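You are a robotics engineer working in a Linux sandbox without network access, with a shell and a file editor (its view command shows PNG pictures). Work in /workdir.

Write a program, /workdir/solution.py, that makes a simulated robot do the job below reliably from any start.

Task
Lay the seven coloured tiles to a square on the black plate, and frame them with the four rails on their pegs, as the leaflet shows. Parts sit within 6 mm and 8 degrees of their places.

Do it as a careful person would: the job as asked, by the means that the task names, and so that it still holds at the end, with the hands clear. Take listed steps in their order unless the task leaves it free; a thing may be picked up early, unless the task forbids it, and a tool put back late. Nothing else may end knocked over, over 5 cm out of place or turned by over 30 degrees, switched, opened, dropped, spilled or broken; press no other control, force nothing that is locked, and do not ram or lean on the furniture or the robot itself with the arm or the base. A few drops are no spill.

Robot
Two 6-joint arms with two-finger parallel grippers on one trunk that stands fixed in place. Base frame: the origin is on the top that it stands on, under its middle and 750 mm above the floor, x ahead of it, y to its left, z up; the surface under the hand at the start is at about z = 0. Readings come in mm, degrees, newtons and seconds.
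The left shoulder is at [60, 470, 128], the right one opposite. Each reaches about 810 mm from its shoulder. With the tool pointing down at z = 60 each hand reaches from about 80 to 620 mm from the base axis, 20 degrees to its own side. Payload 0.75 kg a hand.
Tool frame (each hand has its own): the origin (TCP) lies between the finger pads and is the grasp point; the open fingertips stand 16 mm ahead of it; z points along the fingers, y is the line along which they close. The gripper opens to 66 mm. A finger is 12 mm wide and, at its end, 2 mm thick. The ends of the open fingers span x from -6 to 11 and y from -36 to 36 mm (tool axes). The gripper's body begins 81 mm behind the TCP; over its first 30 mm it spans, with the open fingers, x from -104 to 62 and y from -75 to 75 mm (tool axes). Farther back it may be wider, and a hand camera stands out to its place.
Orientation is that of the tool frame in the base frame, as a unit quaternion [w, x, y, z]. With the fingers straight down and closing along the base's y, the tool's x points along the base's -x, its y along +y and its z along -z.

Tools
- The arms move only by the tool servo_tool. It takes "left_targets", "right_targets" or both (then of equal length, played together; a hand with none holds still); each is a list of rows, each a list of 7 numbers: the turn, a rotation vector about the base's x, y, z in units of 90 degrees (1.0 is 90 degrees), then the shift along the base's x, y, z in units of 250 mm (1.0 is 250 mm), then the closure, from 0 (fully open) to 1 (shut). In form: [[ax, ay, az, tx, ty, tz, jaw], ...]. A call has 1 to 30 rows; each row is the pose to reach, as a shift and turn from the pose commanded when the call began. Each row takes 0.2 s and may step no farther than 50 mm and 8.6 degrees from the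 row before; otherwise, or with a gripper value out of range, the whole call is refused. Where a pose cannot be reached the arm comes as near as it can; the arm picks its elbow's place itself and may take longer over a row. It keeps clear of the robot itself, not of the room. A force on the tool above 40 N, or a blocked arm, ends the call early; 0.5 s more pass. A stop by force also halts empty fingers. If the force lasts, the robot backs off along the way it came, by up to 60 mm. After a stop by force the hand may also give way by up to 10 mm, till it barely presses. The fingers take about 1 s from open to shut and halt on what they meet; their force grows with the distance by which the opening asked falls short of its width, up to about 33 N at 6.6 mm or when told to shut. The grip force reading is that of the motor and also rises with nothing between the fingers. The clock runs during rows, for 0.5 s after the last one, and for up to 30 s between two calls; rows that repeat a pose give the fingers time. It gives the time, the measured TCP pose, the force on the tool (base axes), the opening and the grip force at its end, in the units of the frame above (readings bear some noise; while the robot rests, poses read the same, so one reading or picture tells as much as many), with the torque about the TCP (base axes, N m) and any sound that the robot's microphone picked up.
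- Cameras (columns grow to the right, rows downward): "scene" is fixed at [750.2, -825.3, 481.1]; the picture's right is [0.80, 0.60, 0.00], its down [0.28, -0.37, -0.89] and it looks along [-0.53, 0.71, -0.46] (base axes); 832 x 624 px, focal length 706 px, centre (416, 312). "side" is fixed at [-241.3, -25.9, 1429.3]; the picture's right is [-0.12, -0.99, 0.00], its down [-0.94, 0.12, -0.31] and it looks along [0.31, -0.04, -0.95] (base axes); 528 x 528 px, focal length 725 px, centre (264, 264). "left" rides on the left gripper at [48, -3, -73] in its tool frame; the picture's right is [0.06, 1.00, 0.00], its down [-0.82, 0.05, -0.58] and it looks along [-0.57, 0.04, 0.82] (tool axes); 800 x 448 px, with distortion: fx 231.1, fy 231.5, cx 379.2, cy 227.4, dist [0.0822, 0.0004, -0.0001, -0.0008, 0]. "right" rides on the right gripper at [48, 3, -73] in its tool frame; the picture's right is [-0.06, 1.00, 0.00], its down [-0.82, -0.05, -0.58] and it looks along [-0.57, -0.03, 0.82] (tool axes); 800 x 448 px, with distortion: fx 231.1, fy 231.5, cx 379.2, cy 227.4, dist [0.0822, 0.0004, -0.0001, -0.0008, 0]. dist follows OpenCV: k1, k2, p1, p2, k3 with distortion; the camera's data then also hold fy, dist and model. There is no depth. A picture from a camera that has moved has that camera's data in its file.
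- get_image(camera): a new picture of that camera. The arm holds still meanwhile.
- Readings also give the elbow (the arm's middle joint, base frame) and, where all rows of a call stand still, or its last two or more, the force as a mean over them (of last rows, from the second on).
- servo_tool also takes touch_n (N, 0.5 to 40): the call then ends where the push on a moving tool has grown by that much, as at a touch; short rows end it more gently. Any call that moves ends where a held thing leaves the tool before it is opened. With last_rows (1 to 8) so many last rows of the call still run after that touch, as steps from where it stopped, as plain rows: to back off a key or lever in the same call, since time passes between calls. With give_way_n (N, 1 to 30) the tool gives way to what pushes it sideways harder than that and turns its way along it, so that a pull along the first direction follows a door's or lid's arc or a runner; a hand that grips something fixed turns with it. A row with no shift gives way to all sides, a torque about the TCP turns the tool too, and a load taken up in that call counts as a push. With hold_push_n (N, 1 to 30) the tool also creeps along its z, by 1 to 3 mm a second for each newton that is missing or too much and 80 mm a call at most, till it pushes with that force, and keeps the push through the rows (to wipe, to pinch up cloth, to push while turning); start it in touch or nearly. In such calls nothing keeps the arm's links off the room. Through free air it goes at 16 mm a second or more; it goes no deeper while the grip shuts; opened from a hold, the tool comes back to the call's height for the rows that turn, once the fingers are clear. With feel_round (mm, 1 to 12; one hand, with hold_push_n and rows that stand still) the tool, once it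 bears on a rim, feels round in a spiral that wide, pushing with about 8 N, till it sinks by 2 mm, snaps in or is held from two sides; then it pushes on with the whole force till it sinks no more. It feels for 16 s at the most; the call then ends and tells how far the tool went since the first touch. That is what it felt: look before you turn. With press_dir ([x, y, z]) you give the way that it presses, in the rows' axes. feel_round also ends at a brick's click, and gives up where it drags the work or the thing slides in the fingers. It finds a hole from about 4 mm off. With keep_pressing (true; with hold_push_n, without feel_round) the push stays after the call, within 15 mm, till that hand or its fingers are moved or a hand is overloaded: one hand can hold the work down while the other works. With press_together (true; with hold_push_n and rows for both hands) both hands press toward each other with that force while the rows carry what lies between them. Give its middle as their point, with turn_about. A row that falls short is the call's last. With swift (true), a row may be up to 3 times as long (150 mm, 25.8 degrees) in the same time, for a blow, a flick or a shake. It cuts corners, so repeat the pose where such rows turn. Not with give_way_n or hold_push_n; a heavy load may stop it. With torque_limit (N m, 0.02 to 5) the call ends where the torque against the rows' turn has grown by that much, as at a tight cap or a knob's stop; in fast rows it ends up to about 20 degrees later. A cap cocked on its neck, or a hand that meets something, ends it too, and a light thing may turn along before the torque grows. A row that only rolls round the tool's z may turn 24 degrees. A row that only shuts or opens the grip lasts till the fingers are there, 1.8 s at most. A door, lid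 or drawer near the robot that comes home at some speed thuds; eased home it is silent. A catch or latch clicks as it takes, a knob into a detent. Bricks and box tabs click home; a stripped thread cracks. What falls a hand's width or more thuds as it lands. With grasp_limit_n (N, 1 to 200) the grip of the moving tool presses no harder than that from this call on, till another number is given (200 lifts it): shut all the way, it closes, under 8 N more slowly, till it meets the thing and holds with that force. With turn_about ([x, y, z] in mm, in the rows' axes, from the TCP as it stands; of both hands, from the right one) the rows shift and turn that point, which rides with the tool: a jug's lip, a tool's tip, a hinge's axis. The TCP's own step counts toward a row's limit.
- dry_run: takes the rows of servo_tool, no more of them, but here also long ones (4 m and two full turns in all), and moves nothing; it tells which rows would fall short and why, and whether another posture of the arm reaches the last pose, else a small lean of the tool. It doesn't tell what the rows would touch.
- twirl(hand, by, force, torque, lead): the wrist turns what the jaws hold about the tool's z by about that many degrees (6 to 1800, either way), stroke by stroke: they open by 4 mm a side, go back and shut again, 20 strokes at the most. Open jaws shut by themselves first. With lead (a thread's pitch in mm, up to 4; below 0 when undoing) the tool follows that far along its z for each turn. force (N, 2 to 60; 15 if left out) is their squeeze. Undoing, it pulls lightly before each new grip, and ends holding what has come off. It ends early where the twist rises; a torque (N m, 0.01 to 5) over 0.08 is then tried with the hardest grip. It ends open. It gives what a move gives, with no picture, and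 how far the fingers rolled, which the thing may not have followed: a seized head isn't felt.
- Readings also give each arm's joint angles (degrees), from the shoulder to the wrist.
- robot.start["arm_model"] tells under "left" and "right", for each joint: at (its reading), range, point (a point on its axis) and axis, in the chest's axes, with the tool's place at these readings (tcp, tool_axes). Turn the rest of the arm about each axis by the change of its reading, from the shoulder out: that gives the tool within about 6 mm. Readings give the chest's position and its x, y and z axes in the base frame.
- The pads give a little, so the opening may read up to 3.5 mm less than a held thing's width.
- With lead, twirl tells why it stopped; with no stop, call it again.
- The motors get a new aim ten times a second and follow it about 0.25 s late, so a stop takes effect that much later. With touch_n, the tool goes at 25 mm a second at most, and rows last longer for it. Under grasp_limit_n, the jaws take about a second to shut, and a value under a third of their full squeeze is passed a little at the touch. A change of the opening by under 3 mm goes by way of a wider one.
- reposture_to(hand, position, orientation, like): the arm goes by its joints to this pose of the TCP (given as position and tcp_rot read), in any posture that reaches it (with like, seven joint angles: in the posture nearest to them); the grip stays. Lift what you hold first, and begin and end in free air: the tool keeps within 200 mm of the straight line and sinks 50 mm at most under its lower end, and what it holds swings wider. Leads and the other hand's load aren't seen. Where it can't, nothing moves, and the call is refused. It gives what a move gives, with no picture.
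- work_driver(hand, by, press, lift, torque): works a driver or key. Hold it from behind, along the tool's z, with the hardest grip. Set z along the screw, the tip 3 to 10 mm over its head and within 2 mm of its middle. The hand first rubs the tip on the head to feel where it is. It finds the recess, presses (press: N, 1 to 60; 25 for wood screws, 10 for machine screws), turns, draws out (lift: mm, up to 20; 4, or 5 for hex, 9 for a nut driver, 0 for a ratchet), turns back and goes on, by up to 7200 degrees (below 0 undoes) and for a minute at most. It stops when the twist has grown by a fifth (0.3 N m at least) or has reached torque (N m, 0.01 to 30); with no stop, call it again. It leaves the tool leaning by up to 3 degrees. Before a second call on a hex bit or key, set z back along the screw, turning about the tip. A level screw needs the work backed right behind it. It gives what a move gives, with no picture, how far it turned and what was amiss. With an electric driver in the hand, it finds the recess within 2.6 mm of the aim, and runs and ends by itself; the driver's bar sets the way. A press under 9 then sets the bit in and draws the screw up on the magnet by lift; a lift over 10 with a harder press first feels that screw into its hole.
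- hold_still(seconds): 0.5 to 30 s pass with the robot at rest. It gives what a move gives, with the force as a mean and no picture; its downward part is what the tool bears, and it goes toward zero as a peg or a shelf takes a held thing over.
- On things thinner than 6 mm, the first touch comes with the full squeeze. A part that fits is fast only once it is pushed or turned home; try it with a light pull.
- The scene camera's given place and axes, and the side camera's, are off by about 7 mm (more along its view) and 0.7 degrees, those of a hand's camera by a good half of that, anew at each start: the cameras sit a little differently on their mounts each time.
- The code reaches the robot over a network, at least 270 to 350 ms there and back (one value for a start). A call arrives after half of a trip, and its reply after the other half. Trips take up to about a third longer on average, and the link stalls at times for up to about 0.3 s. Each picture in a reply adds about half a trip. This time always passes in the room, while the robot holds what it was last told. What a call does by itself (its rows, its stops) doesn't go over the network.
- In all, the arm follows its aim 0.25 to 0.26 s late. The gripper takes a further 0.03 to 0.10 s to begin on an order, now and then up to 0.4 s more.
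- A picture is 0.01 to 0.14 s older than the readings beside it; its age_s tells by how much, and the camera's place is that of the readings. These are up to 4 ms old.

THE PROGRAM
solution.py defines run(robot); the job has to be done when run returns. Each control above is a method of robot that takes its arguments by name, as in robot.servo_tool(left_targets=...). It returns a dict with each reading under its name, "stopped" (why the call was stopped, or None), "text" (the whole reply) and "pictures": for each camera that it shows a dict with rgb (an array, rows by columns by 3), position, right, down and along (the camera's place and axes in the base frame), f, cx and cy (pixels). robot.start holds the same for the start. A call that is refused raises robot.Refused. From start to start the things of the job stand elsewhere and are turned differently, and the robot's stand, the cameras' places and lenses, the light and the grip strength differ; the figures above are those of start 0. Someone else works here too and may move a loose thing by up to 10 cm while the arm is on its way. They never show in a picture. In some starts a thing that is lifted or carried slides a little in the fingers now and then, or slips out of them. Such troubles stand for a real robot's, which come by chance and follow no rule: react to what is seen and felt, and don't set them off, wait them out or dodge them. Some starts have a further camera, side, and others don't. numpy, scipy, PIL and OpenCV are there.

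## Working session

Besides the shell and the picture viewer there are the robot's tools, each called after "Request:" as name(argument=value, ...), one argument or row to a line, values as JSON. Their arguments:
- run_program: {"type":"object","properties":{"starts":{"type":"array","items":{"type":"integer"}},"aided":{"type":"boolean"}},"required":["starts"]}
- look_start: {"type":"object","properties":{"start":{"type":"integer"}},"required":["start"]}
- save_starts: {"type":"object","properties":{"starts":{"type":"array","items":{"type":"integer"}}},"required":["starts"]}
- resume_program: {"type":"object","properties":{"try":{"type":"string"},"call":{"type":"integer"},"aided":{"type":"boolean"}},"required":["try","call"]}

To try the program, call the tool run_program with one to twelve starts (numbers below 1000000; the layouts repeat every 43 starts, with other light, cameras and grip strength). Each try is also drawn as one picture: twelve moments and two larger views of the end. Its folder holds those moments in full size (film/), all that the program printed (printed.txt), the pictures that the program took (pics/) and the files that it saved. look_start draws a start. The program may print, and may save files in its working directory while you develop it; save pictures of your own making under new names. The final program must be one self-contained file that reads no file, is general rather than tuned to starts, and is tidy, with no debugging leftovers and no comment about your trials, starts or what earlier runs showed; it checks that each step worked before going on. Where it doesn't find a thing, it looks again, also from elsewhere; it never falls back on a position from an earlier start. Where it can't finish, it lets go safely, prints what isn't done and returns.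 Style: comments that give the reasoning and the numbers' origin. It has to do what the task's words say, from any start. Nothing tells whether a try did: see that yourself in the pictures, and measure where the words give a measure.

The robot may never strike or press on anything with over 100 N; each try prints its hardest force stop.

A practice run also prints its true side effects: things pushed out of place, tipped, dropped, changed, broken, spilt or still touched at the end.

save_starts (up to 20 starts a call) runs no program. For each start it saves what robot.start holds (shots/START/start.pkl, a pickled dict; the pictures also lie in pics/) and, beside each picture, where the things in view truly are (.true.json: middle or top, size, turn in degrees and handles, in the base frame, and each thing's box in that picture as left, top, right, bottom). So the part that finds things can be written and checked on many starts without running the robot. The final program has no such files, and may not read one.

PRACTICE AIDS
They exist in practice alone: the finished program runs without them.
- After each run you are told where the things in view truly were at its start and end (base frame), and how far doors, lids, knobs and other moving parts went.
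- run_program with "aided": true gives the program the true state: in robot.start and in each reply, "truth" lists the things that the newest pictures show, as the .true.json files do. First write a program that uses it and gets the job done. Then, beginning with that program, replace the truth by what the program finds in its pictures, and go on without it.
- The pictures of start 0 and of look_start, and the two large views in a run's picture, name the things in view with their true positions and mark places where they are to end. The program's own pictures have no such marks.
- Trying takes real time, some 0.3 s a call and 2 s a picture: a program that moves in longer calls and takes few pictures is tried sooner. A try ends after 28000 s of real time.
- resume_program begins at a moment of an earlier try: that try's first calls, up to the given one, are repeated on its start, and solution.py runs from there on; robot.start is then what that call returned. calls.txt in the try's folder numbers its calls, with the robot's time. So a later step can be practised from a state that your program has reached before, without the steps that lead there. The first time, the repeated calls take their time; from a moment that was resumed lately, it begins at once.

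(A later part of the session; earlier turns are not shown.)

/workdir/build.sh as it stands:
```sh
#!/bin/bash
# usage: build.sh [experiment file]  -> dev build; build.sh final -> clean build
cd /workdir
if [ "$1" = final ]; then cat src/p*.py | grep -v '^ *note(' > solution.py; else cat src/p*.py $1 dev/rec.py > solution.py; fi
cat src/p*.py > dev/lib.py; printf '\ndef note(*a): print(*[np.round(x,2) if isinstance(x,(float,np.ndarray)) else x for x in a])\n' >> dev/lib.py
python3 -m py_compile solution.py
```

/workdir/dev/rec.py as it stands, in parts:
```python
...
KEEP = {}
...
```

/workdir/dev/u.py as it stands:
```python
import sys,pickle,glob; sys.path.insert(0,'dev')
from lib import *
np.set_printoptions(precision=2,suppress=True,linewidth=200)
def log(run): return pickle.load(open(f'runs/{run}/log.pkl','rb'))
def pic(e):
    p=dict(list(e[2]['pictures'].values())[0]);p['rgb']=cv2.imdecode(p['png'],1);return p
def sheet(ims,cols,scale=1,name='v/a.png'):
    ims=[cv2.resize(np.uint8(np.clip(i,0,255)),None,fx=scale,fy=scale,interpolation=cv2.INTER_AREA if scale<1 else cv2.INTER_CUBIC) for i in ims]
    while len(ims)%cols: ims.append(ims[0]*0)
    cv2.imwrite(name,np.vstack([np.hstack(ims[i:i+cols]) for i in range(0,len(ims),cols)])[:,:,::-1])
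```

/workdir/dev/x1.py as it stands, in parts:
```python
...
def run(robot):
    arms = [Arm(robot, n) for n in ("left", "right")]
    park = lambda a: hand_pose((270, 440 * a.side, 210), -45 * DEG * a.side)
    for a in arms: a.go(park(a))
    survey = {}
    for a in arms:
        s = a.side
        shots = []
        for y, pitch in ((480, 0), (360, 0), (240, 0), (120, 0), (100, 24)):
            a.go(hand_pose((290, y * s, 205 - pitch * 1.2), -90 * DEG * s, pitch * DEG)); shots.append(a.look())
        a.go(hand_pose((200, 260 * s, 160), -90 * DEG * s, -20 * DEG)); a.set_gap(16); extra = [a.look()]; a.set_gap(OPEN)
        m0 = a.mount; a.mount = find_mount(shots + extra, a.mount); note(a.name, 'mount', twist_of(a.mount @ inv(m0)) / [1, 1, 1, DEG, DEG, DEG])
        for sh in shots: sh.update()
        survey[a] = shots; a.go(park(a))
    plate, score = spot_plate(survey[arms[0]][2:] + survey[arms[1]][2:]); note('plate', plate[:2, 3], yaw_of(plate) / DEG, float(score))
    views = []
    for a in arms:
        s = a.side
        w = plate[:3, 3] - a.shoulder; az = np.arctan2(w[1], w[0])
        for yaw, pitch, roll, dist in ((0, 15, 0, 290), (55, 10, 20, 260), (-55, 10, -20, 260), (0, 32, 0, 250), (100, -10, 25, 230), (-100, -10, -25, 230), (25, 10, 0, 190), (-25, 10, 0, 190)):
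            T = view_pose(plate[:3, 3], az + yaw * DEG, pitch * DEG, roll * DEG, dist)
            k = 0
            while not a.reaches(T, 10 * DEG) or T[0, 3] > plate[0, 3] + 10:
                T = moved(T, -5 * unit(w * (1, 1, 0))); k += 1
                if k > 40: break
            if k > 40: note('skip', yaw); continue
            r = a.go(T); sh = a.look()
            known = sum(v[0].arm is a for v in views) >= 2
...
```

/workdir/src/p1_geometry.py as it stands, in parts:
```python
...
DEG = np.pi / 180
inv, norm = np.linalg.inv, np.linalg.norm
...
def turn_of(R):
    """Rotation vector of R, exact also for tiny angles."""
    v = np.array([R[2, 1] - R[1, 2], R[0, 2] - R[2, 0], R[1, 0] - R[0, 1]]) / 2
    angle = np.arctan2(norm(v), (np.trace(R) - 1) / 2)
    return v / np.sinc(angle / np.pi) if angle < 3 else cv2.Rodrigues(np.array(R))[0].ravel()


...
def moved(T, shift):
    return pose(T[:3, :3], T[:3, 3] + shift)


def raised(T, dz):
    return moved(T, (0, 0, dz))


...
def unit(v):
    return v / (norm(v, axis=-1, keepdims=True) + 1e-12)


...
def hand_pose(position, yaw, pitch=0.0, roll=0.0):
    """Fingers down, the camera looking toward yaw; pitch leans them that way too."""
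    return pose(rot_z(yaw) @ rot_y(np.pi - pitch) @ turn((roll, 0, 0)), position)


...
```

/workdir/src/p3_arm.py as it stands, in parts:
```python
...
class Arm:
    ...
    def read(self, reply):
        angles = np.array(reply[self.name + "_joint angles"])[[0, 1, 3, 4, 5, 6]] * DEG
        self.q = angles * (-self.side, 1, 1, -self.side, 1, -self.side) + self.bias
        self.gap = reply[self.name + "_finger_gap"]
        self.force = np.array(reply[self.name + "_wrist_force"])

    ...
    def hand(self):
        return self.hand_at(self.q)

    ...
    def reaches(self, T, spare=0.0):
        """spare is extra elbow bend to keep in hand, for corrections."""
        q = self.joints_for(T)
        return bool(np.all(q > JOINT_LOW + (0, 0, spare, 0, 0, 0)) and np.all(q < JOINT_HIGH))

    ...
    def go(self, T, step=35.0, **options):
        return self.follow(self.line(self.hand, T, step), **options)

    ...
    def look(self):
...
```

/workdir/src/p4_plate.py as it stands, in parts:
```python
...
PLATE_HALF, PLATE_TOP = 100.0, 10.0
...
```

```bash
cd /workdir && python3 - <<'E'
s=open('dev/x1.py').read()
s=s.replace("(0, 32, 0, 250), ","").replace(", (-25, 10, 0, 190))",")")
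s=s.replace("    survey = {}\n","    survey = {}; KEEP['tags'] = tags = {}\n").replace("shots.append(a.look())","shots.append(a.look()); tags[len(REC.log) - 1] = 'survey'")
s+='''
    rng = np.random.default_rng(0)
    things = {}
    for e in REC.log:
        t = e[2].get('truth') or []
        for x in (t['things'] if isinstance(t, dict) else t):
            if 'tile' in x['name'] or x['name'] == 'frame rail': things[tuple(x['centre'])] = x
    KEEP['hover'] = []; KEEP['err'] = err = []
    for a in arms:
        w = plate[:3, 3] - a.shoulder; az = np.arctan2(w[1], w[0])
        p = plate[:3, 3] - unit(w * (1, 1, 0)) * 40 + (0, 0, PLATE_TOP)
        T0 = hand_pose(p, az + 30 * DEG)
        if a.reaches(raised(T0, 50), 8 * DEG):
            def step(tag, T, **k):
                r = a.go(T, **k); err.append((a.name, tag, a.hand[:3, 3] - T[:3, 3], turn_of(a.hand[:3, :3] @ T[:3, :3].T) / DEG, a.force, r, a.lag / DEG, a.heading))
            step('far', raised(T0, 90)); step('high', raised(T0, 45), step=15); a.look(); tags[len(REC.log) - 1] = 'p45'
            T = raised(T0, 8); step('down', T, step=8)
            for i in range(2): step(f'down{i}', T)
            a.read(robot.hold_still(seconds=2)); err.append((a.name, 'hold', a.hand[:3, 3] - T[:3, 3], np.zeros(3), a.force, None, a.lag / DEG, a.heading))
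            for j in range(3):
                T = moved(T, np.r_[rng.uniform(-3, 3, 2), 0])
                for i in range(3): step(f'side{i}', T)
            for z in (2, -1, -3, -6): step(f'z{z}', raised(T, z - 8), step=3, learn=z > 0)
            a.look(); tags[len(REC.log) - 1] = 'touch'
            T = raised(T, -9); step('z-1b', T, learn=False)
            for i in range(2): T = moved(T, (8, 0, 0)); step(f'slide{i}', T, step=3, learn=False)
            step('up', raised(T, 70), step=15)
        for c, x in sorted(things.items(), key=lambda i: abs(i[0][1])):
            if c[1] * a.side < 0 or c[0] > plate[0, 3] + 130 or np.hypot(c[0], c[1]) < 150 or norm(np.array(c[:2]) - a.shoulder[:2]) < 220: continue
            if x['name'] == 'frame rail' and c[0] > plate[0, 3] + 60 and x['tilt'] == 0: continue
            w = np.array(c) - a.shoulder
            T = hand_pose(np.array(c) + (0, 0, 55), np.arctan2(w[1], w[0]) * 0.5 + (0 if c[0] < 380 else -60 * DEG * a.side))
            T = moved(T, -T[:3, 0] * 20)
            if not a.reaches(T, 5 * DEG): continue
            a.go(T, step=45); a.look(); tags[len(REC.log) - 1] = 'hover'; KEEP['hover'].append((len(REC.log) - 1, x))
        a.go(raised(a.hand, 60), step=45)
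        if a is arms[0]: a.go(park(a), step=45)
'''
open('dev/x2.py','w').write(s)
E
./build.sh dev/x2.py; python3 - <<'E'
import sys; sys.path.insert(0,'/workdir/dev')
from u import *
L=log('011_start10');print(str(L[0][2]['truth'])[:300]);print([k for k in L[5][2]])
E
```

```text
[{'name': 'frame rail', 'centre': [151.0, -143.0, 6.0], 'size': [146.0, 18.0, 12.0], 'yaw': 78.0, 'tilt': 0, 'foot_top_z': [0.0, 12.0]}, {'name': 'frame rail', 'centre': [352.0, -246.0, 16.0], 'size': [146.0, 18.0, 12.0], 'yaw': -88.0, 'tilt': 0, 'foot_top_z': [10.0, 22.0]}, {'name': 'frame rail', '
['stopped', 'clock', 'left_position', 'left_tcp_rot', 'left_wrist_force', 'left_moment', 'left_finger_gap', 'left_grip_force', 'left_joint angles', 'left_elbow', 'right_position', 'right_tcp_rot', 'right_wrist_force', 'right_moment', 'right_finger_gap', 'right_grip_force', 'right_joint angles', 'right_elbow', "left joints allow a turn about the tool's z of", 'chest position', 'chest axes', 'truth', 'pictures']
```

Request:
run_program(
  starts=[9,18,16,36,45,29,14,23,6,24,13,42],
  aided=true,
)

```text
start 9: the program ran to its end; ended at 206 s after 125 calls; force stops 0; side effects: none; picture: runs/012_start9/film.png
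truly, at the start (base frame, mm): frame rail middle [84.0, -89.0, 6.0], turned -103.0 degrees; frame rail middle [227.0, -129.0, 14.0], turned 0.0 degrees; frame rail middle [345.0, -221.0, 16.0], turned 75.0 degrees; frame rail middle [397.0, -163.0, 16.0], turned 89.0 degrees; large triangle tile middle [129.0, 307.0, 3.0], turned 1.0 degrees; large triangle tile middle [443.0, 297.0, 3.0], turned -75.0 degrees; small triangle tile middle [166.0, -197.0, 3.0], turned -50.0 degrees; small triangle tile middle [259.0, 279.0, 3.0], turned 94.0 degrees; parallelogram tile middle [154.0, -263.0, 3.0], turned -89.0 degrees; medium triangle tile middle [302.0, 198.0, 3.0], turned -77.0 degrees; square tile middle [112.0, 29.0, 3.0], turned -172.0 degrees; frame plate middle [280.0, 25.0, 11.0], turned -90.0 degrees; tangram leaflet middle [545.0, 10.0, 133.0], turned -90.0 degrees; rail board middle [340.0, -210.0, 5.0], turned -90.0 degrees; colour reader middle [250.0, -425.0, 14.0], turned -90.0 degrees; colour reader switch middle [285.0, -467.0, 33.0], turned to -12.0 degrees (shut -12.0, open 12.0)
truly, at the end (base frame, mm): frame rail middle [84.0, -89.0, 6.0], turned -103.0 degrees; frame rail middle [171.0, -116.0, 11.0], turned 0.0 degrees; frame rail middle [345.0, -221.0, 16.0], turned 75.0 degrees; frame rail middle [397.0, -163.0, 16.0], turned 89.0 degrees; large triangle tile middle [129.0, 307.0, 3.0], turned 1.0 degrees; large triangle tile middle [443.0, 297.0, 3.0], turned -75.0 degrees; small triangle tile middle [166.0, -197.0, 3.0], turned -50.0 degrees; small triangle tile middle [259.0, 279.0, 3.0], turned 94.0 degrees; parallelogram tile middle [154.0, -263.0, 3.0], turned -89.0 degrees; medium triangle tile middle [302.0, 198.0, 3.0], turned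 -77.0 degrees; square tile middle [112.0, 29.0, 3.0], turned -172.0 degrees; rail board middle [340.0, -210.0, 5.0], turned -90.0 degrees; colour reader middle [250.0, -425.0, 14.0], turned -90.0 degrees; tangram tray middle [225.0, 475.0, 5.0], turned -90.0 degrees; wooden cube middle [365.0, 425.0, 15.0], turned -78.0 degrees; wooden cube middle [375.0, 495.0, 15.0], turned -110.0 degrees
truly, parts that move: colour reader switch turns from -12 (shut) to 12 (open) degrees: -12 at the start, -12 to -12 on the way, -12 at the end; read button slides from 0 (shut) to 3 (open) mm: -0 at the start, -0 to -0 on the way, -0 at the end; turntable switch turns from -12 (shut) to 12 (open) degrees: -12 at the start, -12 to -12 on the way, -12 at the end; timer start button slides from 0 (shut) to 3 (open) mm: -0 at the start, -0 to -0 on the way, -0 at the end

start 18: the program ran to its end; ended at 219 s after 129 calls; force stops 0; side effects: none; picture: runs/012_start18/film.png
truly, at the start (base frame, mm): frame rail middle [383.0, -91.0, 9.0], turned 178.0 degrees; frame rail middle [359.0, -203.0, 16.0], turned -91.0 degrees; frame rail middle [409.0, -204.0, 16.0], turned -91.0 degrees; frame rail middle [478.0, -303.0, 16.0], turned -55.0 degrees; large triangle tile middle [199.0, 306.0, 3.0], turned 47.0 degrees; large triangle tile middle [524.0, 337.0, 3.0], turned -135.0 degrees; small triangle tile middle [123.0, -183.0, 3.0], turned 57.0 degrees; small triangle tile middle [207.0, 176.0, 3.0], turned 35.0 degrees; parallelogram tile middle [213.0, -279.0, 3.0], turned -106.0 degrees; medium triangle tile middle [337.0, 187.0, 3.0], turned -86.0 degrees; square tile middle [79.0, 137.0, 3.0], turned 56.0 degrees; frame plate middle [330.0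, 25.0, 11.0], turned -90.0 degrees; tangram leaflet middle [595.0, 10.0, 133.0], turned -90.0 degrees; rail board middle [384.0, -204.0, 5.0], turned -91.0 degrees; colour reader middle [300.0, -425.0, 14.0], turned -90.0 degrees; wooden cube middle [415.0, 425.0, 15.0], turned -78.0 degrees
truly, at the end (base frame, mm): frame rail middle [383.0, -91.0, 9.0], turned 178.0 degrees; frame rail middle [359.0, -203.0, 16.0], turned -91.0 degrees; frame rail middle [409.0, -204.0, 16.0], turned -91.0 degrees; frame rail middle [478.0, -303.0, 16.0], turned -55.0 degrees; large triangle tile middle [199.0, 306.0, 3.0], turned 47.0 degrees; large triangle tile middle [524.0, 337.0, 3.0], turned -135.0 degrees; small triangle tile middle [123.0, -183.0, 3.0], turned 57.0 degrees; small triangle tile middle [207.0, 176.0, 3.0], turned 35.0 degrees; parallelogram tile middle [213.0, -279.0, 3.0], turned -106.0 degrees; medium triangle tile middle [337.0, 187.0, 3.0], turned -86.0 degrees; square tile middle [79.0, 137.0, 3.0], turned 56.0 degrees; colour reader middle [300.0, -425.0, 14.0], turned -90.0 degrees; rail board middle [384.0, -204.0, 5.0], turned -91.0 degrees; read button middle [266.0, -467.0, 34.0], slid to -0.0 (shut 0.0, open 3.0); tangram tray middle [275.0, 475.0, 5.0], turned -90.0 degrees; colour reader switch middle [335.0, -467.0, 33.0], turned to -12.0 degrees (shut -12.0, open 12.0)
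truly, parts that move: read button slides from 0 (shut) to 3 (open) mm: -0 at the start, -0 to -0 on the way, -0 at the end; colour reader switch turns from -12 (shut) to 12 (open) degrees: -12 at the start, -12 to -12 on the way, -12 at the end; timer start button slides from 0 (shut) to 3 (open) mm: -0 at the start, -0 to -0 on the way, -0 at the end; turntable switch turns from -12 (shut) to 12 (open) degrees: -12 at the start, -12 to -12 on the way, -12 at the end

start 16: the program ran to its end; ended at 216 s after 131 calls; force stops 0; side effects: none; picture: runs/012_start16/film.png
truly, at the start (base frame, mm): frame rail middle [262.0, -113.0, 13.0], turned 42.0 degrees; frame rail middle [365.0, -160.0, 16.0], turned -90.0 degrees; frame rail middle [461.0, -249.0, 16.0], turned 50.0 degrees; frame rail middle [163.0, -46.0, 6.0], turned -91.0 degrees; large triangle tile middle [123.0, 268.0, 3.0], turned -65.0 degrees; large triangle tile middle [300.0, 357.0, 3.0], turned -54.0 degrees; small triangle tile middle [138.0, -246.0, 3.0], turned -92.0 degrees; small triangle tile middle [483.0, 397.0, 3.0], turned 100.0 degrees; parallelogram tile middle [236.0, -214.0, 3.0], turned -99.0 degrees; medium triangle tile middle [384.0, 222.0, 3.0], turned -87.0 degrees; square tile middle [267.0, 233.0, 3.0], turned 111.0 degrees; frame plate middle [330.0, 75.0, 11.0], turned -90.0 degrees; colour reader middle [300.0, -375.0, 14.0], turned -90.0 degrees; colour reader switch middle [335.0, -417.0, 33.0], turned to -12.0 degrees (shut -12.0, open 12.0); tangram leaflet middle [599.0, 44.0, 133.0], turned -89.0 degrees; rail board middle [390.0, -160.0, 5.0], turned -90.0 degrees
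truly, at the end (base frame, mm): frame rail middle [262.0, -113.0, 13.0], turned 42.0 degrees; frame rail middle [365.0, -160.0, 16.0], turned -90.0 degrees; frame rail middle [461.0, -249.0, 16.0], turned 50.0 degrees; frame rail middle [163.0, -46.0, 6.0], turned -91.0 degrees; large triangle tile middle [123.0, 268.0, 3.0], turned -65.0 degrees; large triangle tile middle [300.0, 357.0, 3.0], turned -54.0 degrees; small triangle tile middle [138.0, -246.0, 3.0], turned -92.0 degrees; small triangle tile middle [483.0, 397.0, 3.0], turned 100.0 degrees; parallelogram tile middle [236.0, -214.0, 3.0], turned -99.0 degrees; medium triangle tile middle [384.0, 222.0, 3.0], turned -87.0 degrees; square tile middle [267.0, 233.0, 3.0], turned 111.0 degrees; colour reader middle [300.0, -375.0, 14.0], turned -90.0 degrees; read button middle [266.0, -417.0, 34.0], slid to -0.0 (shut 0.0, open 3.0); tangram tray middle [275.0, 525.0, 5.0], turned -90.0 degrees; wooden cube middle [415.0, 475.0, 15.0], turned -78.0 degrees; rail board middle [390.0, -160.0, 5.0], turned -90.0 degrees
truly, parts that move: colour reader switch turns from -12 (shut) to 12 (open) degrees: -12 at the start, -12 to -12 on the way, -12 at the end; read button slides from 0 (shut) to 3 (open) mm: -0 at the start, -0 to -0 on the way, -0 at the end; timer start button slides from 0 (shut) to 3 (open) mm: -0 at the start, -0 to -0 on the way, -0 at the end; timer reset button slides from 0 (shut) to 3 (open) mm: -0 at the start, -0 to -0 on the way, -0 at the end; turntable switch turns from -12 (shut) to 12 (open) degrees: -12 at the start, -12 to -12 on the way, -12 at the end

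start 36: the program ran to its end; ended at 213 s after 131 calls; force stops 0; side effects: none; picture: runs/012_start36/film.png
truly, at the start (base frame, mm): frame rail middle [266.0, -207.0, 14.0], turned 13.0 degrees; frame rail middle [361.0, -125.0, 16.0], turned 89.0 degrees; frame rail middle [415.0, -160.0, 16.0], turned -90.0 degrees; frame rail middle [465.0, -160.0, 16.0], turned -90.0 degrees; large triangle tile middle [118.0, 287.0, 3.0], turned 32.0 degrees; large triangle tile middle [447.0, 363.0, 3.0], turned -65.0 degrees; small triangle tile middle [173.0, -157.0, 3.0], turned 155.0 degrees; small triangle tile middle [236.0, 274.0, 3.0], turned -6.0 degrees; parallelogram tile middle [199.0, -88.0, 3.0], turned -95.0 degrees; medium triangle tile middle [379.0, 229.0, 3.0], turned -99.0 degrees; square tile middle [126.0, 125.0, 3.0], turned -174.0 degrees; frame plate middle [330.0, 75.0, 11.0], turned -90.0 degrees; rail board middle [390.0, -160.0, 5.0], turned -90.0 degrees; colour reader middle [300.0, -375.0, 14.0], turned -90.0 degrees; colour reader switch middle [335.0, -417.0, 33.0], turned to -12.0 degrees (shut -12.0, open 12.0); read button middle [266.0, -417.0, 34.0], slid to -0.0 (shut 0.0, open 3.0)
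truly, at the end (base frame, mm): frame rail middle [266.0, -207.0, 14.0], turned 13.0 degrees; frame rail middle [361.0, -125.0, 16.0], turned 89.0 degrees; frame rail middle [415.0, -160.0, 16.0], turned -90.0 degrees; frame rail middle [465.0, -160.0, 16.0], turned -90.0 degrees; large triangle tile middle [118.0, 287.0, 3.0], turned 32.0 degrees; large triangle tile middle [447.0, 363.0, 3.0], turned -65.0 degrees; small triangle tile middle [173.0, -157.0, 3.0], turned 155.0 degrees; small triangle tile middle [236.0, 274.0, 3.0], turned -6.0 degrees; parallelogram tile middle [199.0, -88.0, 3.0], turned -95.0 degrees; medium triangle tile middle [379.0, 229.0, 3.0], turned -99.0 degrees; square tile middle [126.0, 125.0, 3.0], turned -174.0 degrees; rail board middle [390.0, -160.0, 5.0], turned -90.0 degrees; colour reader middle [300.0, -375.0, 14.0], turned -90.0 degrees; tangram tray middle [275.0, 525.0, 5.0], turned -90.0 degrees; read button middle [266.0, -417.0, 34.0], slid to -0.0 (shut 0.0, open 3.0); colour reader switch middle [335.0, -417.0, 33.0], turned to -12.0 degrees (shut -12.0, open 12.0)
truly, parts that move: colour reader switch turns from -12 (shut) to 12 (open) degrees: -12 at the start, -12 to -12 on the way, -12 at the end; read button slides from 0 (shut) to 3 (open) mm: -0 at the start, -0 to -0 on the way, -0 at the end; timer start button slides from 0 (shut) to 3 (open) mm: -0 at the start, -0 to -0 on the way, -0 at the end; turntable switch turns from -12 (shut) to 12 (open) degrees: -12 at the start, -12 to -12 on the way, -12 at the end

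start 45: the program ran to its end; ended at 214 s after 131 calls; force stops 0; side effects: none; picture: runs/012_start45/film.png
truly, at the start (base frame, mm): frame rail middle [338.0, -318.0, 6.0], turned 1.0 degrees; frame rail middle [365.0, -206.0, 16.0], turned -90.0 degrees; frame rail middle [422.0, -215.0, 16.0], turned -84.0 degrees; frame rail middle [504.0, -291.0, 10.0], turned 69.0 degrees; large triangle tile middle [219.0, 315.0, 3.0], turned -96.0 degrees; large triangle tile middle [384.0, 303.0, 3.0], turned -87.0 degrees; small triangle tile middle [146.0, -19.0, 3.0], turned -132.0 degrees; small triangle tile middle [256.0, 217.0, 8.0], turned 71.0 degrees; parallelogram tile middle [187.0, -149.0, 3.0], turned 169.0 degrees; medium triangle tile middle [153.0, 100.0, 3.0], turned 42.0 degrees; square tile middle [253.0, 218.0, 3.0], turned -29.0 degrees; rail board middle [390.0, -206.0, 5.0], turned -90.0 degrees; frame plate middle [330.0, 25.0, 11.0], turned -90.0 degrees; colour reader middle [300.0, -425.0, 14.0], turned -90.0 degrees; colour reader switch middle [335.0, -467.0, 33.0], turned to -12.0 degrees (shut -12.0, open 12.0); tangram leaflet middle [595.0, 10.0, 133.0], turned -90.0 degrees
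truly, at the end (base frame, mm): frame rail middle [338.0, -318.0, 6.0], turned 1.0 degrees; frame rail middle [365.0, -206.0, 16.0], turned -90.0 degrees; frame rail middle [422.0, -215.0, 16.0], turned -84.0 degrees; frame rail middle [504.0, -291.0, 10.0], turned 69.0 degrees; large triangle tile middle [219.0, 315.0, 3.0], turned -96.0 degrees; large triangle tile middle [384.0, 303.0, 3.0], turned -87.0 degrees; small triangle tile middle [146.0, -19.0, 3.0], turned -132.0 degrees; small triangle tile middle [256.0, 217.0, 8.0], turned 71.0 degrees; parallelogram tile middle [187.0, -149.0, 3.0], turned 169.0 degrees; medium triangle tile middle [153.0, 100.0, 3.0], turned 42.0 degrees; square tile middle [253.0, 218.0, 3.0], turned -29.0 degrees; colour reader middle [300.0, -425.0, 14.0], turned -90.0 degrees; rail board middle [390.0, -206.0, 5.0], turned -90.0 degrees; colour reader switch middle [335.0, -467.0, 33.0], turned to -12.0 degrees (shut -12.0, open 12.0); read button middle [266.0, -467.0, 34.0], slid to -0.0 (shut 0.0, open 3.0); turntable switch middle [449.0, -470.0, 27.0], turned to -12.0 degrees (shut -12.0, open 12.0)
truly, parts that move: colour reader switch turns from -12 (shut) to 12 (open) degrees: -12 at the start, -12 to -12 on the way, -12 at the end; read button slides from 0 (shut) to 3 (open) mm: -0 at the start, -0 to -0 on the way, -0 at the end; timer start button slides from 0 (shut) to 3 (open) mm: -0 at the start, -0 to -0 on the way, -0 at the end; turntable switch turns from -12 (shut) to 12 (open) degrees: -12 at the start, -12 to -12 on the way, -12 at the end

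start 29: the program ran to its end; ended at 211 s after 131 calls; force stops 0; side effects: none; picture: runs/012_start29/film.png
truly, at the start (base frame, mm): frame rail middle [146.0, 84.0, 6.0], turned -84.0 degrees; frame rail middle [322.0, -245.0, 16.0], turned 18.0 degrees; frame rail middle [415.0, -160.0, 16.0], turned -90.0 degrees; frame rail middle [465.0, -160.0, 16.0], turned -90.0 degrees; large triangle tile middle [262.0, 382.0, 3.0], turned -85.0 degrees; large triangle tile middle [456.0, 366.0, 3.0], turned 132.0 degrees; small triangle tile middle [202.0, -254.0, 3.0], turned 132.0 degrees; small triangle tile middle [236.0, 284.0, 5.0], turned 94.0 degrees; parallelogram tile middle [181.0, -110.0, 3.0], turned -50.0 degrees; medium triangle tile middle [356.0, 231.0, 3.0], turned -98.0 degrees; square tile middle [232.0, 245.0, 3.0], turned -13.0 degrees; rail board middle [390.0, -160.0, 5.0], turned -90.0 degrees; frame plate middle [330.0, 75.0, 11.0], turned -90.0 degrees; wooden cube middle [415.0, 475.0, 15.0], turned -78.0 degrees; tangram leaflet middle [603.0, 62.0, 133.0], turned -90.0 degrees; wooden cube middle [490.0, 490.0, 15.0], turned -40.0 degrees
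truly, at the end (base frame, mm): frame rail middle [146.0, 84.0, 6.0], turned -84.0 degrees; frame rail middle [322.0, -245.0, 16.0], turned 18.0 degrees; frame rail middle [415.0, -160.0, 16.0], turned -90.0 degrees; frame rail middle [465.0, -160.0, 16.0], turned -90.0 degrees; large triangle tile middle [262.0, 382.0, 3.0], turned -85.0 degrees; large triangle tile middle [456.0, 366.0, 3.0], turned 132.0 degrees; small triangle tile middle [202.0, -254.0, 3.0], turned 132.0 degrees; small triangle tile middle [236.0, 284.0, 5.0], turned 94.0 degrees; parallelogram tile middle [181.0, -110.0, 3.0], turned -50.0 degrees; medium triangle tile middle [356.0, 231.0, 3.0], turned -98.0 degrees; square tile middle [232.0, 245.0, 3.0], turned -13.0 degrees; colour reader middle [300.0, -375.0, 14.0], turned -90.0 degrees; read button middle [266.0, -417.0, 34.0], slid to -0.0 (shut 0.0, open 3.0); rail board middle [390.0, -160.0, 5.0], turned -90.0 degrees; colour reader switch middle [335.0, -417.0, 33.0], turned to -12.0 degrees (shut -12.0, open 12.0); tangram tray middle [275.0, 525.0, 5.0], turned -90.0 degrees
truly, parts that move: read button slides from 0 (shut) to 3 (open) mm: -0 at the start, -0 to -0 on the way, -0 at the end; colour reader switch turns from -12 (shut) to 12 (open) degrees: -12 at the start, -12 to -12 on the way, -12 at the end; timer start button slides from 0 (shut) to 3 (open) mm: -0 at the start, -0 to -0 on the way, -0 at the end; turntable switch turns from -12 (shut) to 12 (open) degrees: -12 at the start, -12 to -12 on the way, -12 at the end

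start 14: the program ran to its end; ended at 216 s after 129 calls; force stops 0; side effects: none; picture: runs/012_start14/film.png
truly, at the start (base frame, mm): frame rail middle [315.0, -210.0, 16.0], turned -90.0 degrees; frame rail middle [365.0, -210.0, 16.0], turned -90.0 degrees; frame rail middle [124.0, -28.0, 6.0], turned 137.0 degrees; frame rail middle [547.0, -236.0, 12.0], turned 10.0 degrees; large triangle tile middle [230.0, 255.0, 3.0], turned -161.0 degrees; large triangle tile middle [472.0, 318.0, 3.0], turned 163.0 degrees; small triangle tile middle [174.0, -141.0, 3.0], turned 112.0 degrees; small triangle tile middle [339.0, 246.0, 3.0], turned -64.0 degrees; parallelogram tile middle [152.0, -323.0, 3.0], turned 159.0 degrees; medium triangle tile middle [389.0, 203.0, 3.0], turned 104.0 degrees; square tile middle [128.0, 173.0, 3.0], turned 89.0 degrees; frame plate middle [330.0, 25.0, 11.0], turned -90.0 degrees; rail board middle [390.0, -210.0, 5.0], turned -90.0 degrees; tangram leaflet middle [595.0, 10.0, 133.0], turned -90.0 degrees; colour reader middle [300.0, -425.0, 14.0], turned -90.0 degrees; read button middle [266.0, -467.0, 34.0], slid to -0.0 (shut 0.0, open 3.0)
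truly, at the end (base frame, mm): frame rail middle [315.0, -210.0, 16.0], turned -90.0 degrees; frame rail middle [365.0, -210.0, 16.0], turned -90.0 degrees; frame rail middle [124.0, -28.0, 6.0], turned 137.0 degrees; frame rail middle [547.0, -236.0, 12.0], turned 10.0 degrees; large triangle tile middle [230.0, 255.0, 3.0], turned -161.0 degrees; large triangle tile middle [472.0, 318.0, 3.0], turned 163.0 degrees; small triangle tile middle [174.0, -141.0, 3.0], turned 112.0 degrees; small triangle tile middle [339.0, 246.0, 3.0], turned -64.0 degrees; parallelogram tile middle [152.0, -323.0, 3.0], turned 159.0 degrees; medium triangle tile middle [389.0, 203.0, 3.0], turned 104.0 degrees; square tile middle [128.0, 173.0, 3.0], turned 89.0 degrees; rail board middle [390.0, -210.0, 5.0], turned -90.0 degrees; tangram tray middle [275.0, 475.0, 5.0], turned -90.0 degrees; wooden cube middle [415.0, 425.0, 15.0], turned -78.0 degrees; colour reader middle [300.0, -425.0, 14.0], turned -90.0 degrees; wooden cube middle [425.0, 495.0, 15.0], turned -110.0 degrees
truly, parts that move: read button slides from 0 (shut) to 3 (open) mm: -0 at the start, -0 to -0 on the way, -0 at the end; colour reader switch turns from -12 (shut) to 12 (open) degrees: -12 at the start, -12 to -12 on the way, -12 at the end; timer start button slides from 0 (shut) to 3 (open) mm: -0 at the start, -0 to -0 on the way, -0 at the end; turntable switch turns from -12 (shut) to 12 (open) degrees: -12 at the start, -12 to -12 on the way, -12 at the end

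start 23: the program ran to its end; ended at 212 s after 131 calls; force stops 0; side effects: none; picture: runs/012_start23/film.png
truly, at the start (base frame, mm): frame rail middle [241.0, -322.0, 6.0], turned -178.0 degrees; frame rail middle [423.0, -308.0, 15.0], turned -166.0 degrees; frame rail middle [492.0, -224.0, 16.0], turned -2.0 degrees; frame rail middle [207.0, -139.0, 6.0], turned 28.0 degrees; large triangle tile middle [173.0, 255.0, 3.0], turned -17.0 degrees; large triangle tile middle [426.0, 319.0, 3.0], turned -95.0 degrees; small triangle tile middle [125.0, -262.0, 5.0], turned 64.0 degrees; small triangle tile middle [109.0, 130.0, 3.0], turned 178.0 degrees; parallelogram tile middle [196.0, -261.0, 3.0], turned -95.0 degrees; medium triangle tile middle [369.0, 198.0, 3.0], turned -112.0 degrees; square tile middle [136.0, -38.0, 3.0], turned -55.0 degrees; frame plate middle [330.0, 25.0, 11.0], turned -90.0 degrees; rail board middle [390.0, -210.0, 5.0], turned -90.0 degrees; tangram leaflet middle [595.0, 10.0, 133.0], turned -90.0 degrees; read button middle [266.0, -467.0, 34.0], slid to -0.0 (shut 0.0, open 3.0); colour reader middle [300.0, -425.0, 14.0], turned -90.0 degrees
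truly, at the end (base frame, mm): frame rail middle [241.0, -322.0, 6.0], turned -178.0 degrees; frame rail middle [423.0, -308.0, 15.0], turned -166.0 degrees; frame rail middle [492.0, -224.0, 16.0], turned -2.0 degrees; frame rail middle [207.0, -139.0, 6.0], turned 28.0 degrees; large triangle tile middle [173.0, 255.0, 3.0], turned -17.0 degrees; large triangle tile middle [426.0, 319.0, 3.0], turned -95.0 degrees; small triangle tile middle [125.0, -262.0, 5.0], turned 64.0 degrees; small triangle tile middle [109.0, 130.0, 3.0], turned 178.0 degrees; parallelogram tile middle [196.0, -261.0, 3.0], turned -95.0 degrees; medium triangle tile middle [369.0, 198.0, 3.0], turned -112.0 degrees; square tile middle [136.0, -38.0, 3.0], turned -55.0 degrees; colour reader middle [300.0, -425.0, 14.0], turned -90.0 degrees; read button middle [266.0, -467.0, 34.0], slid to -0.0 (shut 0.0, open 3.0); colour reader switch middle [335.0, -467.0, 33.0], turned to -12.0 degrees (shut -12.0, open 12.0); rail board middle [390.0, -210.0, 5.0], turned -90.0 degrees; tangram tray middle [275.0, 475.0, 5.0], turned -90.0 degrees
truly, parts that move: read button slides from 0 (shut) to 3 (open) mm: -0 at the start, -0 to -0 on the way, -0 at the end; colour reader switch turns from -12 (shut) to 12 (open) degrees: -12 at the start, -12 to -12 on the way, -12 at the end; timer start button slides from 0 (shut) to 3 (open) mm: -0 at the start, -0 to -0 on the way, -0 at the end; turntable switch turns from -12 (shut) to 12 (open) degrees: -12 at the start, -12 to -12 on the way, -12 at the end; turntable plate turns from 0 (shut) to 360 (open) degrees: -0 at the start, -0 to -0 on the way, -0 at the end

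start 6: the program ran to its end; ended at 211 s after 129 calls; force stops 0; side effects: none; picture: runs/012_start6/film.png
truly, at the start (base frame, mm): frame rail middle [370.0, -132.0, 16.0], turned 88.0 degrees; frame rail middle [287.0, -270.0, 6.0], turned 171.0 degrees; frame rail middle [422.0, -240.0, 16.0], turned -81.0 degrees; frame rail middle [462.0, -160.0, 16.0], turned -89.0 degrees; large triangle tile middle [192.0, 359.0, 3.0], turned 124.0 degrees; large triangle tile middle [493.0, 360.0, 3.0], turned -114.0 degrees; small triangle tile middle [262.0, 226.0, 8.0], turned 111.0 degrees; small triangle tile middle [155.0, 211.0, 3.0], turned -16.0 degrees; parallelogram tile middle [177.0, -134.0, 3.0], turned -162.0 degrees; medium triangle tile middle [430.0, 237.0, 3.0], turned 112.0 degrees; square tile middle [265.0, 241.0, 3.0], turned -48.0 degrees; frame plate middle [330.0, 75.0, 11.0], turned -90.0 degrees; rail board middle [387.0, -162.0, 5.0], turned -89.0 degrees; wooden cube middle [415.0, 475.0, 15.0], turned -78.0 degrees; tangram leaflet middle [601.0, 64.0, 133.0], turned -91.0 degrees; wooden cube middle [490.0, 490.0, 15.0], turned -40.0 degrees
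truly, at the end (base frame, mm): frame rail middle [370.0, -132.0, 16.0], turned 88.0 degrees; frame rail middle [287.0, -270.0, 6.0], turned 171.0 degrees; frame rail middle [422.0, -240.0, 16.0], turned -81.0 degrees; frame rail middle [462.0, -160.0, 16.0], turned -89.0 degrees; large triangle tile middle [192.0, 359.0, 3.0], turned 124.0 degrees; large triangle tile middle [493.0, 360.0, 3.0], turned -114.0 degrees; small triangle tile middle [262.0, 226.0, 8.0], turned 111.0 degrees; small triangle tile middle [155.0, 211.0, 3.0], turned -16.0 degrees; parallelogram tile middle [177.0, -134.0, 3.0], turned -162.0 degrees; medium triangle tile middle [430.0, 237.0, 3.0], turned 112.0 degrees; square tile middle [265.0, 241.0, 3.0], turned -48.0 degrees; colour reader middle [300.0, -375.0, 14.0], turned -90.0 degrees; rail board middle [387.0, -162.0, 5.0], turned -89.0 degrees; colour reader switch middle [335.0, -417.0, 33.0], turned to -12.0 degrees (shut -12.0, open 12.0); read button middle [266.0, -417.0, 34.0], slid to -0.0 (shut 0.0, open 3.0); turntable switch middle [449.0, -420.0, 27.0], turned to -12.0 degrees (shut -12.0, open 12.0)
truly, parts that move: read button slides from 0 (shut) to 3 (open) mm: -0 at the start, -0 to -0 on the way, -0 at the end; colour reader switch turns from -12 (shut) to 12 (open) degrees: -12 at the start, -12 to -12 on the way, -12 at the end; timer start button slides from 0 (shut) to 3 (open) mm: -0 at the start, -0 to -0 on the way, -0 at the end; timer reset button slides from 0 (shut) to 3 (open) mm: -0 at the start, -0 to -0 on the way, -0 at the end; turntable switch turns from -12 (shut) to 12 (open) degrees: -12 at the start, -12 to -12 on the way, -12 at the end

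start 24: the program ran to its end; ended at 223 s after 138 calls; force stops 0; side effects: none; picture: runs/012_start24/film.png
truly, at the start (base frame, mm): frame rail middle [177.0, -50.0, 6.0], turned -95.0 degrees; frame rail middle [356.0, -147.0, 16.0], turned -104.0 degrees; frame rail middle [316.0, -263.0, 9.0], turned -5.0 degrees; frame rail middle [416.0, -158.0, 16.0], turned -95.0 degrees; large triangle tile middle [135.0, 285.0, 3.0], turned -51.0 degrees; large triangle tile middle [437.0, 392.0, 3.0], turned 86.0 degrees; small triangle tile middle [159.0, 102.0, 3.0], turned -158.0 degrees; small triangle tile middle [429.0, 244.0, 3.0], turned 135.0 degrees; parallelogram tile middle [169.0, -248.0, 3.0], turned 170.0 degrees; medium triangle tile middle [280.0, 277.0, 3.0], turned 68.0 degrees; square tile middle [278.0, 363.0, 3.0], turned 141.0 degrees; rail board middle [341.0, -151.0, 5.0], turned -95.0 degrees; frame plate middle [330.0, 75.0, 11.0], turned -90.0 degrees; tangram leaflet middle [595.0, 56.0, 133.0], turned -91.0 degrees; wooden cube middle [415.0, 475.0, 15.0], turned -78.0 degrees; colour reader middle [300.0, -375.0, 14.0], turned -90.0 degrees
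truly, at the end (base frame, mm): frame rail middle [177.0, -50.0, 6.0], turned -95.0 degrees; frame rail middle [356.0, -147.0, 16.0], turned -104.0 degrees; frame rail middle [316.0, -263.0, 9.0], turned -5.0 degrees; frame rail middle [416.0, -158.0, 16.0], turned -95.0 degrees; large triangle tile middle [135.0, 285.0, 3.0], turned -51.0 degrees; large triangle tile middle [437.0, 392.0, 3.0], turned 86.0 degrees; small triangle tile middle [159.0, 102.0, 3.0], turned -158.0 degrees; small triangle tile middle [429.0, 244.0, 3.0], turned 135.0 degrees; parallelogram tile middle [169.0, -248.0, 3.0], turned 170.0 degrees; medium triangle tile middle [280.0, 277.0, 3.0], turned 68.0 degrees; square tile middle [278.0, 363.0, 3.0], turned 141.0 degrees; frame plate middle [330.0, 75.0, 11.0], turned -90.0 degrees; rail board middle [341.0, -151.0, 5.0], turned -95.0 degrees; tangram tray middle [275.0, 525.0, 5.0], turned -90.0 degrees; wooden cube middle [415.0, 475.0, 15.0], turned -78.0 degrees; tangram leaflet middle [595.0, 56.0, 133.0], turned -91.0 degrees
truly, parts that move: read button slides from 0 (shut) to 3 (open) mm: -0 at the start, -0 to -0 on the way, -0 at the end; colour reader switch turns from -12 (shut) to 12 (open) degrees: -12 at the start, -12 to -12 on the way, -12 at the end; timer start button slides from 0 (shut) to 3 (open) mm: -0 at the start, -0 to -0 on the way, -0 at the end; turntable switch turns from -12 (shut) to 12 (open) degrees: -12 at the start, -12 to -12 on the way, -12 at the end

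start 13: the program ran to its end; ended at 207 s after 129 calls; force stops 0; side effects: none; picture: runs/012_start13/film.png
truly, at the start (base frame, mm): frame rail middle [124.0, -225.0, 6.0], turned -104.0 degrees; frame rail middle [315.0, -310.0, 16.0], turned -90.0 degrees; frame rail middle [366.0, -420.0, 10.0], turned -176.0 degrees; frame rail middle [415.0, -310.0, 16.0], turned -90.0 degrees; large triangle tile middle [153.0, 200.0, 3.0], turned 39.0 degrees; large triangle tile middle [418.0, 217.0, 3.0], turned 152.0 degrees; small triangle tile middle [100.0, 32.0, 3.0], turned -66.0 degrees; small triangle tile middle [186.0, 114.0, 3.0], turned -26.0 degrees; parallelogram tile middle [141.0, -355.0, 3.0], turned -65.0 degrees; medium triangle tile middle [299.0, 94.0, 3.0], turned -91.0 degrees; square tile middle [276.0, 171.0, 3.0], turned -42.0 degrees; frame plate middle [280.0, -75.0, 11.0], turned -90.0 degrees; rail board middle [340.0, -310.0, 5.0], turned -90.0 degrees; tangram leaflet middle [556.0, -84.0, 133.0], turned -90.0 degrees; colour reader middle [250.0, -525.0, 14.0], turned -90.0 degrees; colour reader switch middle [285.0, -567.0, 33.0], turned to -12.0 degrees (shut -12.0, open 12.0)
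truly, at the end (base frame, mm): frame rail middle [124.0, -225.0, 6.0], turned -104.0 degrees; frame rail middle [315.0, -310.0, 16.0], turned -90.0 degrees; frame rail middle [366.0, -420.0, 10.0], turned -176.0 degrees; frame rail middle [415.0, -310.0, 16.0], turned -90.0 degrees; large triangle tile middle [153.0, 200.0, 3.0], turned 39.0 degrees; large triangle tile middle [418.0, 217.0, 3.0], turned 152.0 degrees; small triangle tile middle [100.0, 32.0, 3.0], turned -66.0 degrees; small triangle tile middle [186.0, 114.0, 3.0], turned -26.0 degrees; parallelogram tile middle [141.0, -355.0, 3.0], turned -65.0 degrees; medium triangle tile middle [299.0, 94.0, 3.0], turned -91.0 degrees; square tile middle [276.0, 171.0, 3.0], turned -42.0 degrees; rail board middle [340.0, -310.0, 5.0], turned -90.0 degrees; turntable switch middle [399.0, -570.0, 27.0], turned to -12.0 degrees (shut -12.0, open 12.0); colour reader switch middle [285.0, -567.0, 33.0], turned to -12.0 degrees (shut -12.0, open 12.0); turntable plate middle [505.0, -570.0, 40.0], turned to -0.0 degrees (shut 0.0, open 360.0); colour reader middle [250.0, -525.0, 14.0], turned -90.0 degrees
truly, parts that move: colour reader switch turns from -12 (shut) to 12 (open) degrees: -12 at the start, -12 to -12 on the way, -12 at the end; posting box lid turns from 0 (shut) to 105 (open) degrees: -0 at the start, -0 to -0 on the way, -0 at the end; read button slides from 0 (shut) to 3 (open) mm: -0 at the start, -0 to -0 on the way, -0 at the end; turntable switch turns from -12 (shut) to 12 (open) degrees: -12 at the start, -12 to -12 on the way, -12 at the end; turntable plate turns from 0 (shut) to 360 (open) degrees: -0 at the start, -0 to -0 on the way, -0 at the end

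start 42: the program ran to its end; ended at 211 s after 127 calls; force stops 0; side effects: none; picture: runs/012_start42/film.png
truly, at the start (base frame, mm): frame rail middle [108.0, 93.0, 6.0], turned -139.0 degrees; frame rail middle [408.0, -230.0, 16.0], turned 106.0 degrees; frame rail middle [465.0, 5.0, 11.0], turned 99.0 degrees; frame rail middle [465.0, -160.0, 16.0], turned -90.0 degrees; large triangle tile middle [289.0, 355.0, 3.0], turned -79.0 degrees; large triangle tile middle [538.0, 377.0, 3.0], turned 105.0 degrees; small triangle tile middle [168.0, -75.0, 3.0], turned 166.0 degrees; small triangle tile middle [87.0, 222.0, 3.0], turned -83.0 degrees; parallelogram tile middle [232.0, -233.0, 3.0], turned -90.0 degrees; medium triangle tile middle [377.0, 244.0, 3.0], turned -91.0 degrees; square tile middle [269.0, 256.0, 3.0], turned -33.0 degrees; frame plate middle [330.0, 75.0, 11.0], turned -90.0 degrees; rail board middle [390.0, -160.0, 5.0], turned -90.0 degrees; tangram leaflet middle [595.0, 60.0, 133.0], turned -90.0 degrees; wooden cube middle [415.0, 475.0, 15.0], turned -78.0 degrees; wooden cube middle [490.0, 490.0, 15.0], turned -40.0 degrees
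truly, at the end (base frame, mm): frame rail middle [108.0, 93.0, 6.0], turned -139.0 degrees; frame rail middle [408.0, -230.0, 16.0], turned 106.0 degrees; frame rail middle [465.0, 5.0, 11.0], turned 99.0 degrees; frame rail middle [465.0, -160.0, 16.0], turned -90.0 degrees; large triangle tile middle [289.0, 355.0, 3.0], turned -79.0 degrees; large triangle tile middle [538.0, 377.0, 3.0], turned 105.0 degrees; small triangle tile middle [168.0, -75.0, 3.0], turned 166.0 degrees; small triangle tile middle [87.0, 222.0, 3.0], turned -83.0 degrees; parallelogram tile middle [232.0, -233.0, 3.0], turned -90.0 degrees; medium triangle tile middle [377.0, 244.0, 3.0], turned -91.0 degrees; square tile middle [269.0, 256.0, 3.0], turned -33.0 degrees; colour reader middle [300.0, -375.0, 14.0], turned -90.0 degrees; rail board middle [390.0, -160.0, 5.0], turned -90.0 degrees; read button middle [266.0, -417.0, 34.0], slid to -0.0 (shut 0.0, open 3.0); colour reader switch middle [335.0, -417.0, 33.0], turned to -12.0 degrees (shut -12.0, open 12.0); tangram tray middle [275.0, 525.0, 5.0], turned -90.0 degrees
truly, parts that move: read button slides from 0 (shut) to 3 (open) mm: -0 at the start, -0 to -0 on the way, -0 at the end; colour reader switch turns from -12 (shut) to 12 (open) degrees: -12 at the start, -12 to -12 on the way, -12 at the end; timer start button slides from 0 (shut) to 3 (open) mm: -0 at the start, -0 to -0 on the way, -0 at the end
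```

```bash
cd /workdir && for r in runs/012_*; do echo -n "${r#runs/012_start}: "; grep -E "mount|res |real|Trace" $r/notes.txt | sed 's/\[[0-9]*\] //; s/  */ /g' | tr '\n' ' ' | cut -c1-260; echo; done; cat > dev/b8.py <<'E'
from u import *
import collections
S=collections.OrderedDict()
for r in sorted(glob.glob('runs/012_*')):
    K=pickle.load(open(r+'/keep.pkl','rb'))
    for name,tag,e,rot,F,stop,lag,hd in K.get('err',[]): S.setdefault(tag,[]).append(np.r_[e,rot,F])
for t,v in S.items():
    v=np.array(v);xy=np.hypot(v[:,0],v[:,1])
    print(f'{t:7s} n{len(v)} xy med/90/max',np.percentile(xy,[50,90,100]),' z mean/sd/min/max',np.r_[v[:,2].mean(),v[:,2].std(),v[:,2].min(),v[:,2].max()],' rot',np.sqrt((v[:,3:6]**2).mean(0)),' Fz',np.r_[v[:,8].mean(),v[:,8].std()])
E
python3 dev/b8.py
```

```text
13: left mount [-1.11 0.04 3.61 0.03 0.61 -0.52] right mount [-0.37 0.54 4.34 0.67 0.2 -0.42] plate [278.56 -76.12] 0.39 res [0.29 0.3 0.41 0.39 0.52 0.34] real 305.98 cpu 4.55 

14: left mount [-2.81 1.3 7.08 0.03 -0. -0.16] right mount [ 3.65 0.09 -3.44 0.37 0.1 -0.08] plate [335.1 31.6] 0.49 res [0.25 0.3 0.31 0.35 0.38 0.37] real 334.5 cpu 4.11 

16: left mount [ 1.95 -2.01 3.94 0.16 0.14 -0.26] right mount [-0.8 -1.75 4.88 0.13 -0.14 0.46] plate [320.7 74.9] -0.71 res [0.3 0.24 0.32 0.3 0.41 0.33] real 262.89 cpu 4.66 

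18: left mount [-1.45 -3.3 2. -0.05 0.38 -0.13] right mount [-3.29 1.3 10.07 -0.03 -0.35 0.2 ] plate [323.01 28.57] -0.47 res [1.82 2.83 6.19 3.14 3.72 4.2 ] real 271.36 cpu 5.36 

23: left mount [-0.9 -2.1 7.64 -0.06 -0.01 0.04] right mount [-1.92 2.09 5.6 -0.02 0.03 -0.07] plate [323.62 28.4 ] 0.24 res [0.37 0.3 0.35 0.47 0.49 0.34] real 301.43 cpu 4.66 

24: left mount [-1.52 -0.85 11. -0.51 -0.07 -0.11] right mount [ 1.96 -5.22 3.01 0.72 0.14 0.27] plate [329.86 72.01] -0.12 res [0.26 0.29 0.31 0.37 0.43 0.33] real 276.61 cpu 4.63 

29: left mount [-4.8 3.43 7.97 -0.23 -0.11 -0.23] right mount [-0.9 0.7 4.43 -0.06 -0.15 -0.13] plate [325.06 72.54] -0.33 res [0.23 0.27 0.28 0.35 0.43 0.23] real 334.86 cpu 4.14 

36: left mount [-0.59 -1.68 4.57 -0.24 -0.03 -0.26] right mount [ 2.18 1.63 -0.25 0.29 -0.37 0.13] plate [330.14 76.03] 0.27 res [0.17 0.32 0.32 0.3 0.33 0.25] real 360.78 cpu 4.01 

42: left mount [-0.59 -5.42 6.67 -0.26 0.06 -0.08] right mount [-6.13 -0.77 9.02 0.21 0.12 0.07] plate [329.44 77.12] -0.64 res [0.35 0.31 0.28 0.47 0.45 0.32] real 254.58 cpu 4.38 

45: left mount [ 0.49 2.84 -0.85 -0.27 0.5 -0.6 ] right mount [-5.82 -0.61 2.85 0.63 -0.14 -0.05] plate [331.63 27.7 ] -0.1 res [0.24 0.28 0.22 0.38 0.43 0.37] real 305.27 cpu 4.67 

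6: left mount [-2.06 -1.87 4.16 -0.08 0.1 -0.25] right mount [-1.1 0.07 6.78 0.09 0.06 0.25] plate [329.3 76.4] -1.04 res [0.27 0.22 0.26 0.3 0.43 0.25] real 305.05 cpu 4.53 

9: left mount [-0.67 0.13 -0.76 0.09 -0.16 0.09] right mount [-0.72 -2.21 1.83 -0.2 -0.01 0.27] plate [275.52 21.77] -0.32 res [0.37 0.32 0.54 0.4 0.51 0.38] real 335.82 cpu 3.82 

far     n24 xy med/90/max [  7.93  13.61 159.17]  z mean/sd/min/max [-12.8    6.59 -42.76  -8.08]  rot [1.88 1.43 2.46]  Fz [-1.77  0.63]
high    n24 xy med/90/max [ 1.72  4.28 33.22]  z mean/sd/min/max [ -2.01   7.44 -36.27   2.25]  rot [3.04 1.53 0.7 ]  Fz [2.27 1.18]
down    n24 xy med/90/max [ 1.54  2.57 30.67]  z mean/sd/min/max [ 2.61 10.57 -2.56 52.49]  rot [0.79 0.52 2.41]  Fz [2.4  1.19]
down0   n24 xy med/90/max [ 1.12  1.74 30.85]  z mean/sd/min/max [ 0.86  9.2  -4.8  44.34]  rot [0.68 0.48 2.42]  Fz [-0.03  1.57]
down1   n24 xy med/90/max [ 1.45  2.25 30.85]  z mean/sd/min/max [ 2.28  8.91 -3.22 44.34]  rot [0.69 0.49 2.42]  Fz [-1.79  1.57]
hold    n24 xy med/90/max [ 1.22  2.13 31.07]  z mean/sd/min/max [ 2.82  8.92 -2.07 44.87]  rot [0. 0. 0.]  Fz [-1.22  1.69]
side0   n72 xy med/90/max [ 1.16  2.29 29.67]  z mean/sd/min/max [ 2.58 10.29 -2.28 53.31]  rot [0.62 0.46 2.24]  Fz [-0.39  1.52]
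side1   n72 xy med/90/max [ 1.01  2.21 29.69]  z mean/sd/min/max [ 1.89 10.47 -4.75 53.27]  rot [0.61 0.48 2.21]  Fz [-0.21  1.81]
side2   n72 xy med/90/max [ 1.14  2.09 28.24]  z mean/sd/min/max [ 2.07 10.05 -2.92 53.39]  rot [0.48 0.4  2.13]  Fz [-1.09  1.8 ]
z2      n24 xy med/90/max [ 1.36  3.23 16.73]  z mean/sd/min/max [ 2.49 11.2  -1.44 56.  ]  rot [0.32 0.28 1.8 ]  Fz [2.54 2.42]
z-1     n24 xy med/90/max [ 1.26  2.35 18.71]  z mean/sd/min/max [ 4.53 11.91 -0.87 61.51]  rot [0.39 0.21 1.85]  Fz [6.23 4.22]
z-3     n24 xy med/90/max [ 1.05  2.57 17.86]  z mean/sd/min/max [ 6.06 10.08  1.15 54.26]  rot [0.37 0.15 1.85]  Fz [10.34  4.23]
z-6     n24 xy med/90/max [ 1.3   2.69 17.55]  z mean/sd/min/max [ 9.08  9.99  3.64 56.82]  rot [0.47 0.2  1.93]  Fz [14.6   4.78]
z-1b    n24 xy med/90/max [ 1.    2.35 16.98]  z mean/sd/min/max [ 4.23 10.18  0.08 52.97]  rot [0.29 0.16 1.82]  Fz [4.71 3.9 ]
slide0  n24 xy med/90/max [ 5.71  7.43 15.25]  z mean/sd/min/max [ 4.63 12.31  0.23 63.63]  rot [0.41 0.22 1.96]  Fz [3.58 2.76]
slide1  n24 xy med/90/max [ 8.12 12.02 16.16]  z mean/sd/min/max [ 5.37 15.5  -0.51 79.63]  rot [0.39 0.3  1.97]  Fz [3.8  2.86]
up      n24 xy med/90/max [ 1.41  2.68 16.87]  z mean/sd/min/max [-0.09  2.69 -3.83 10.14]  rot [0.48 0.27 1.71]  Fz [-3.19  2.27]
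```

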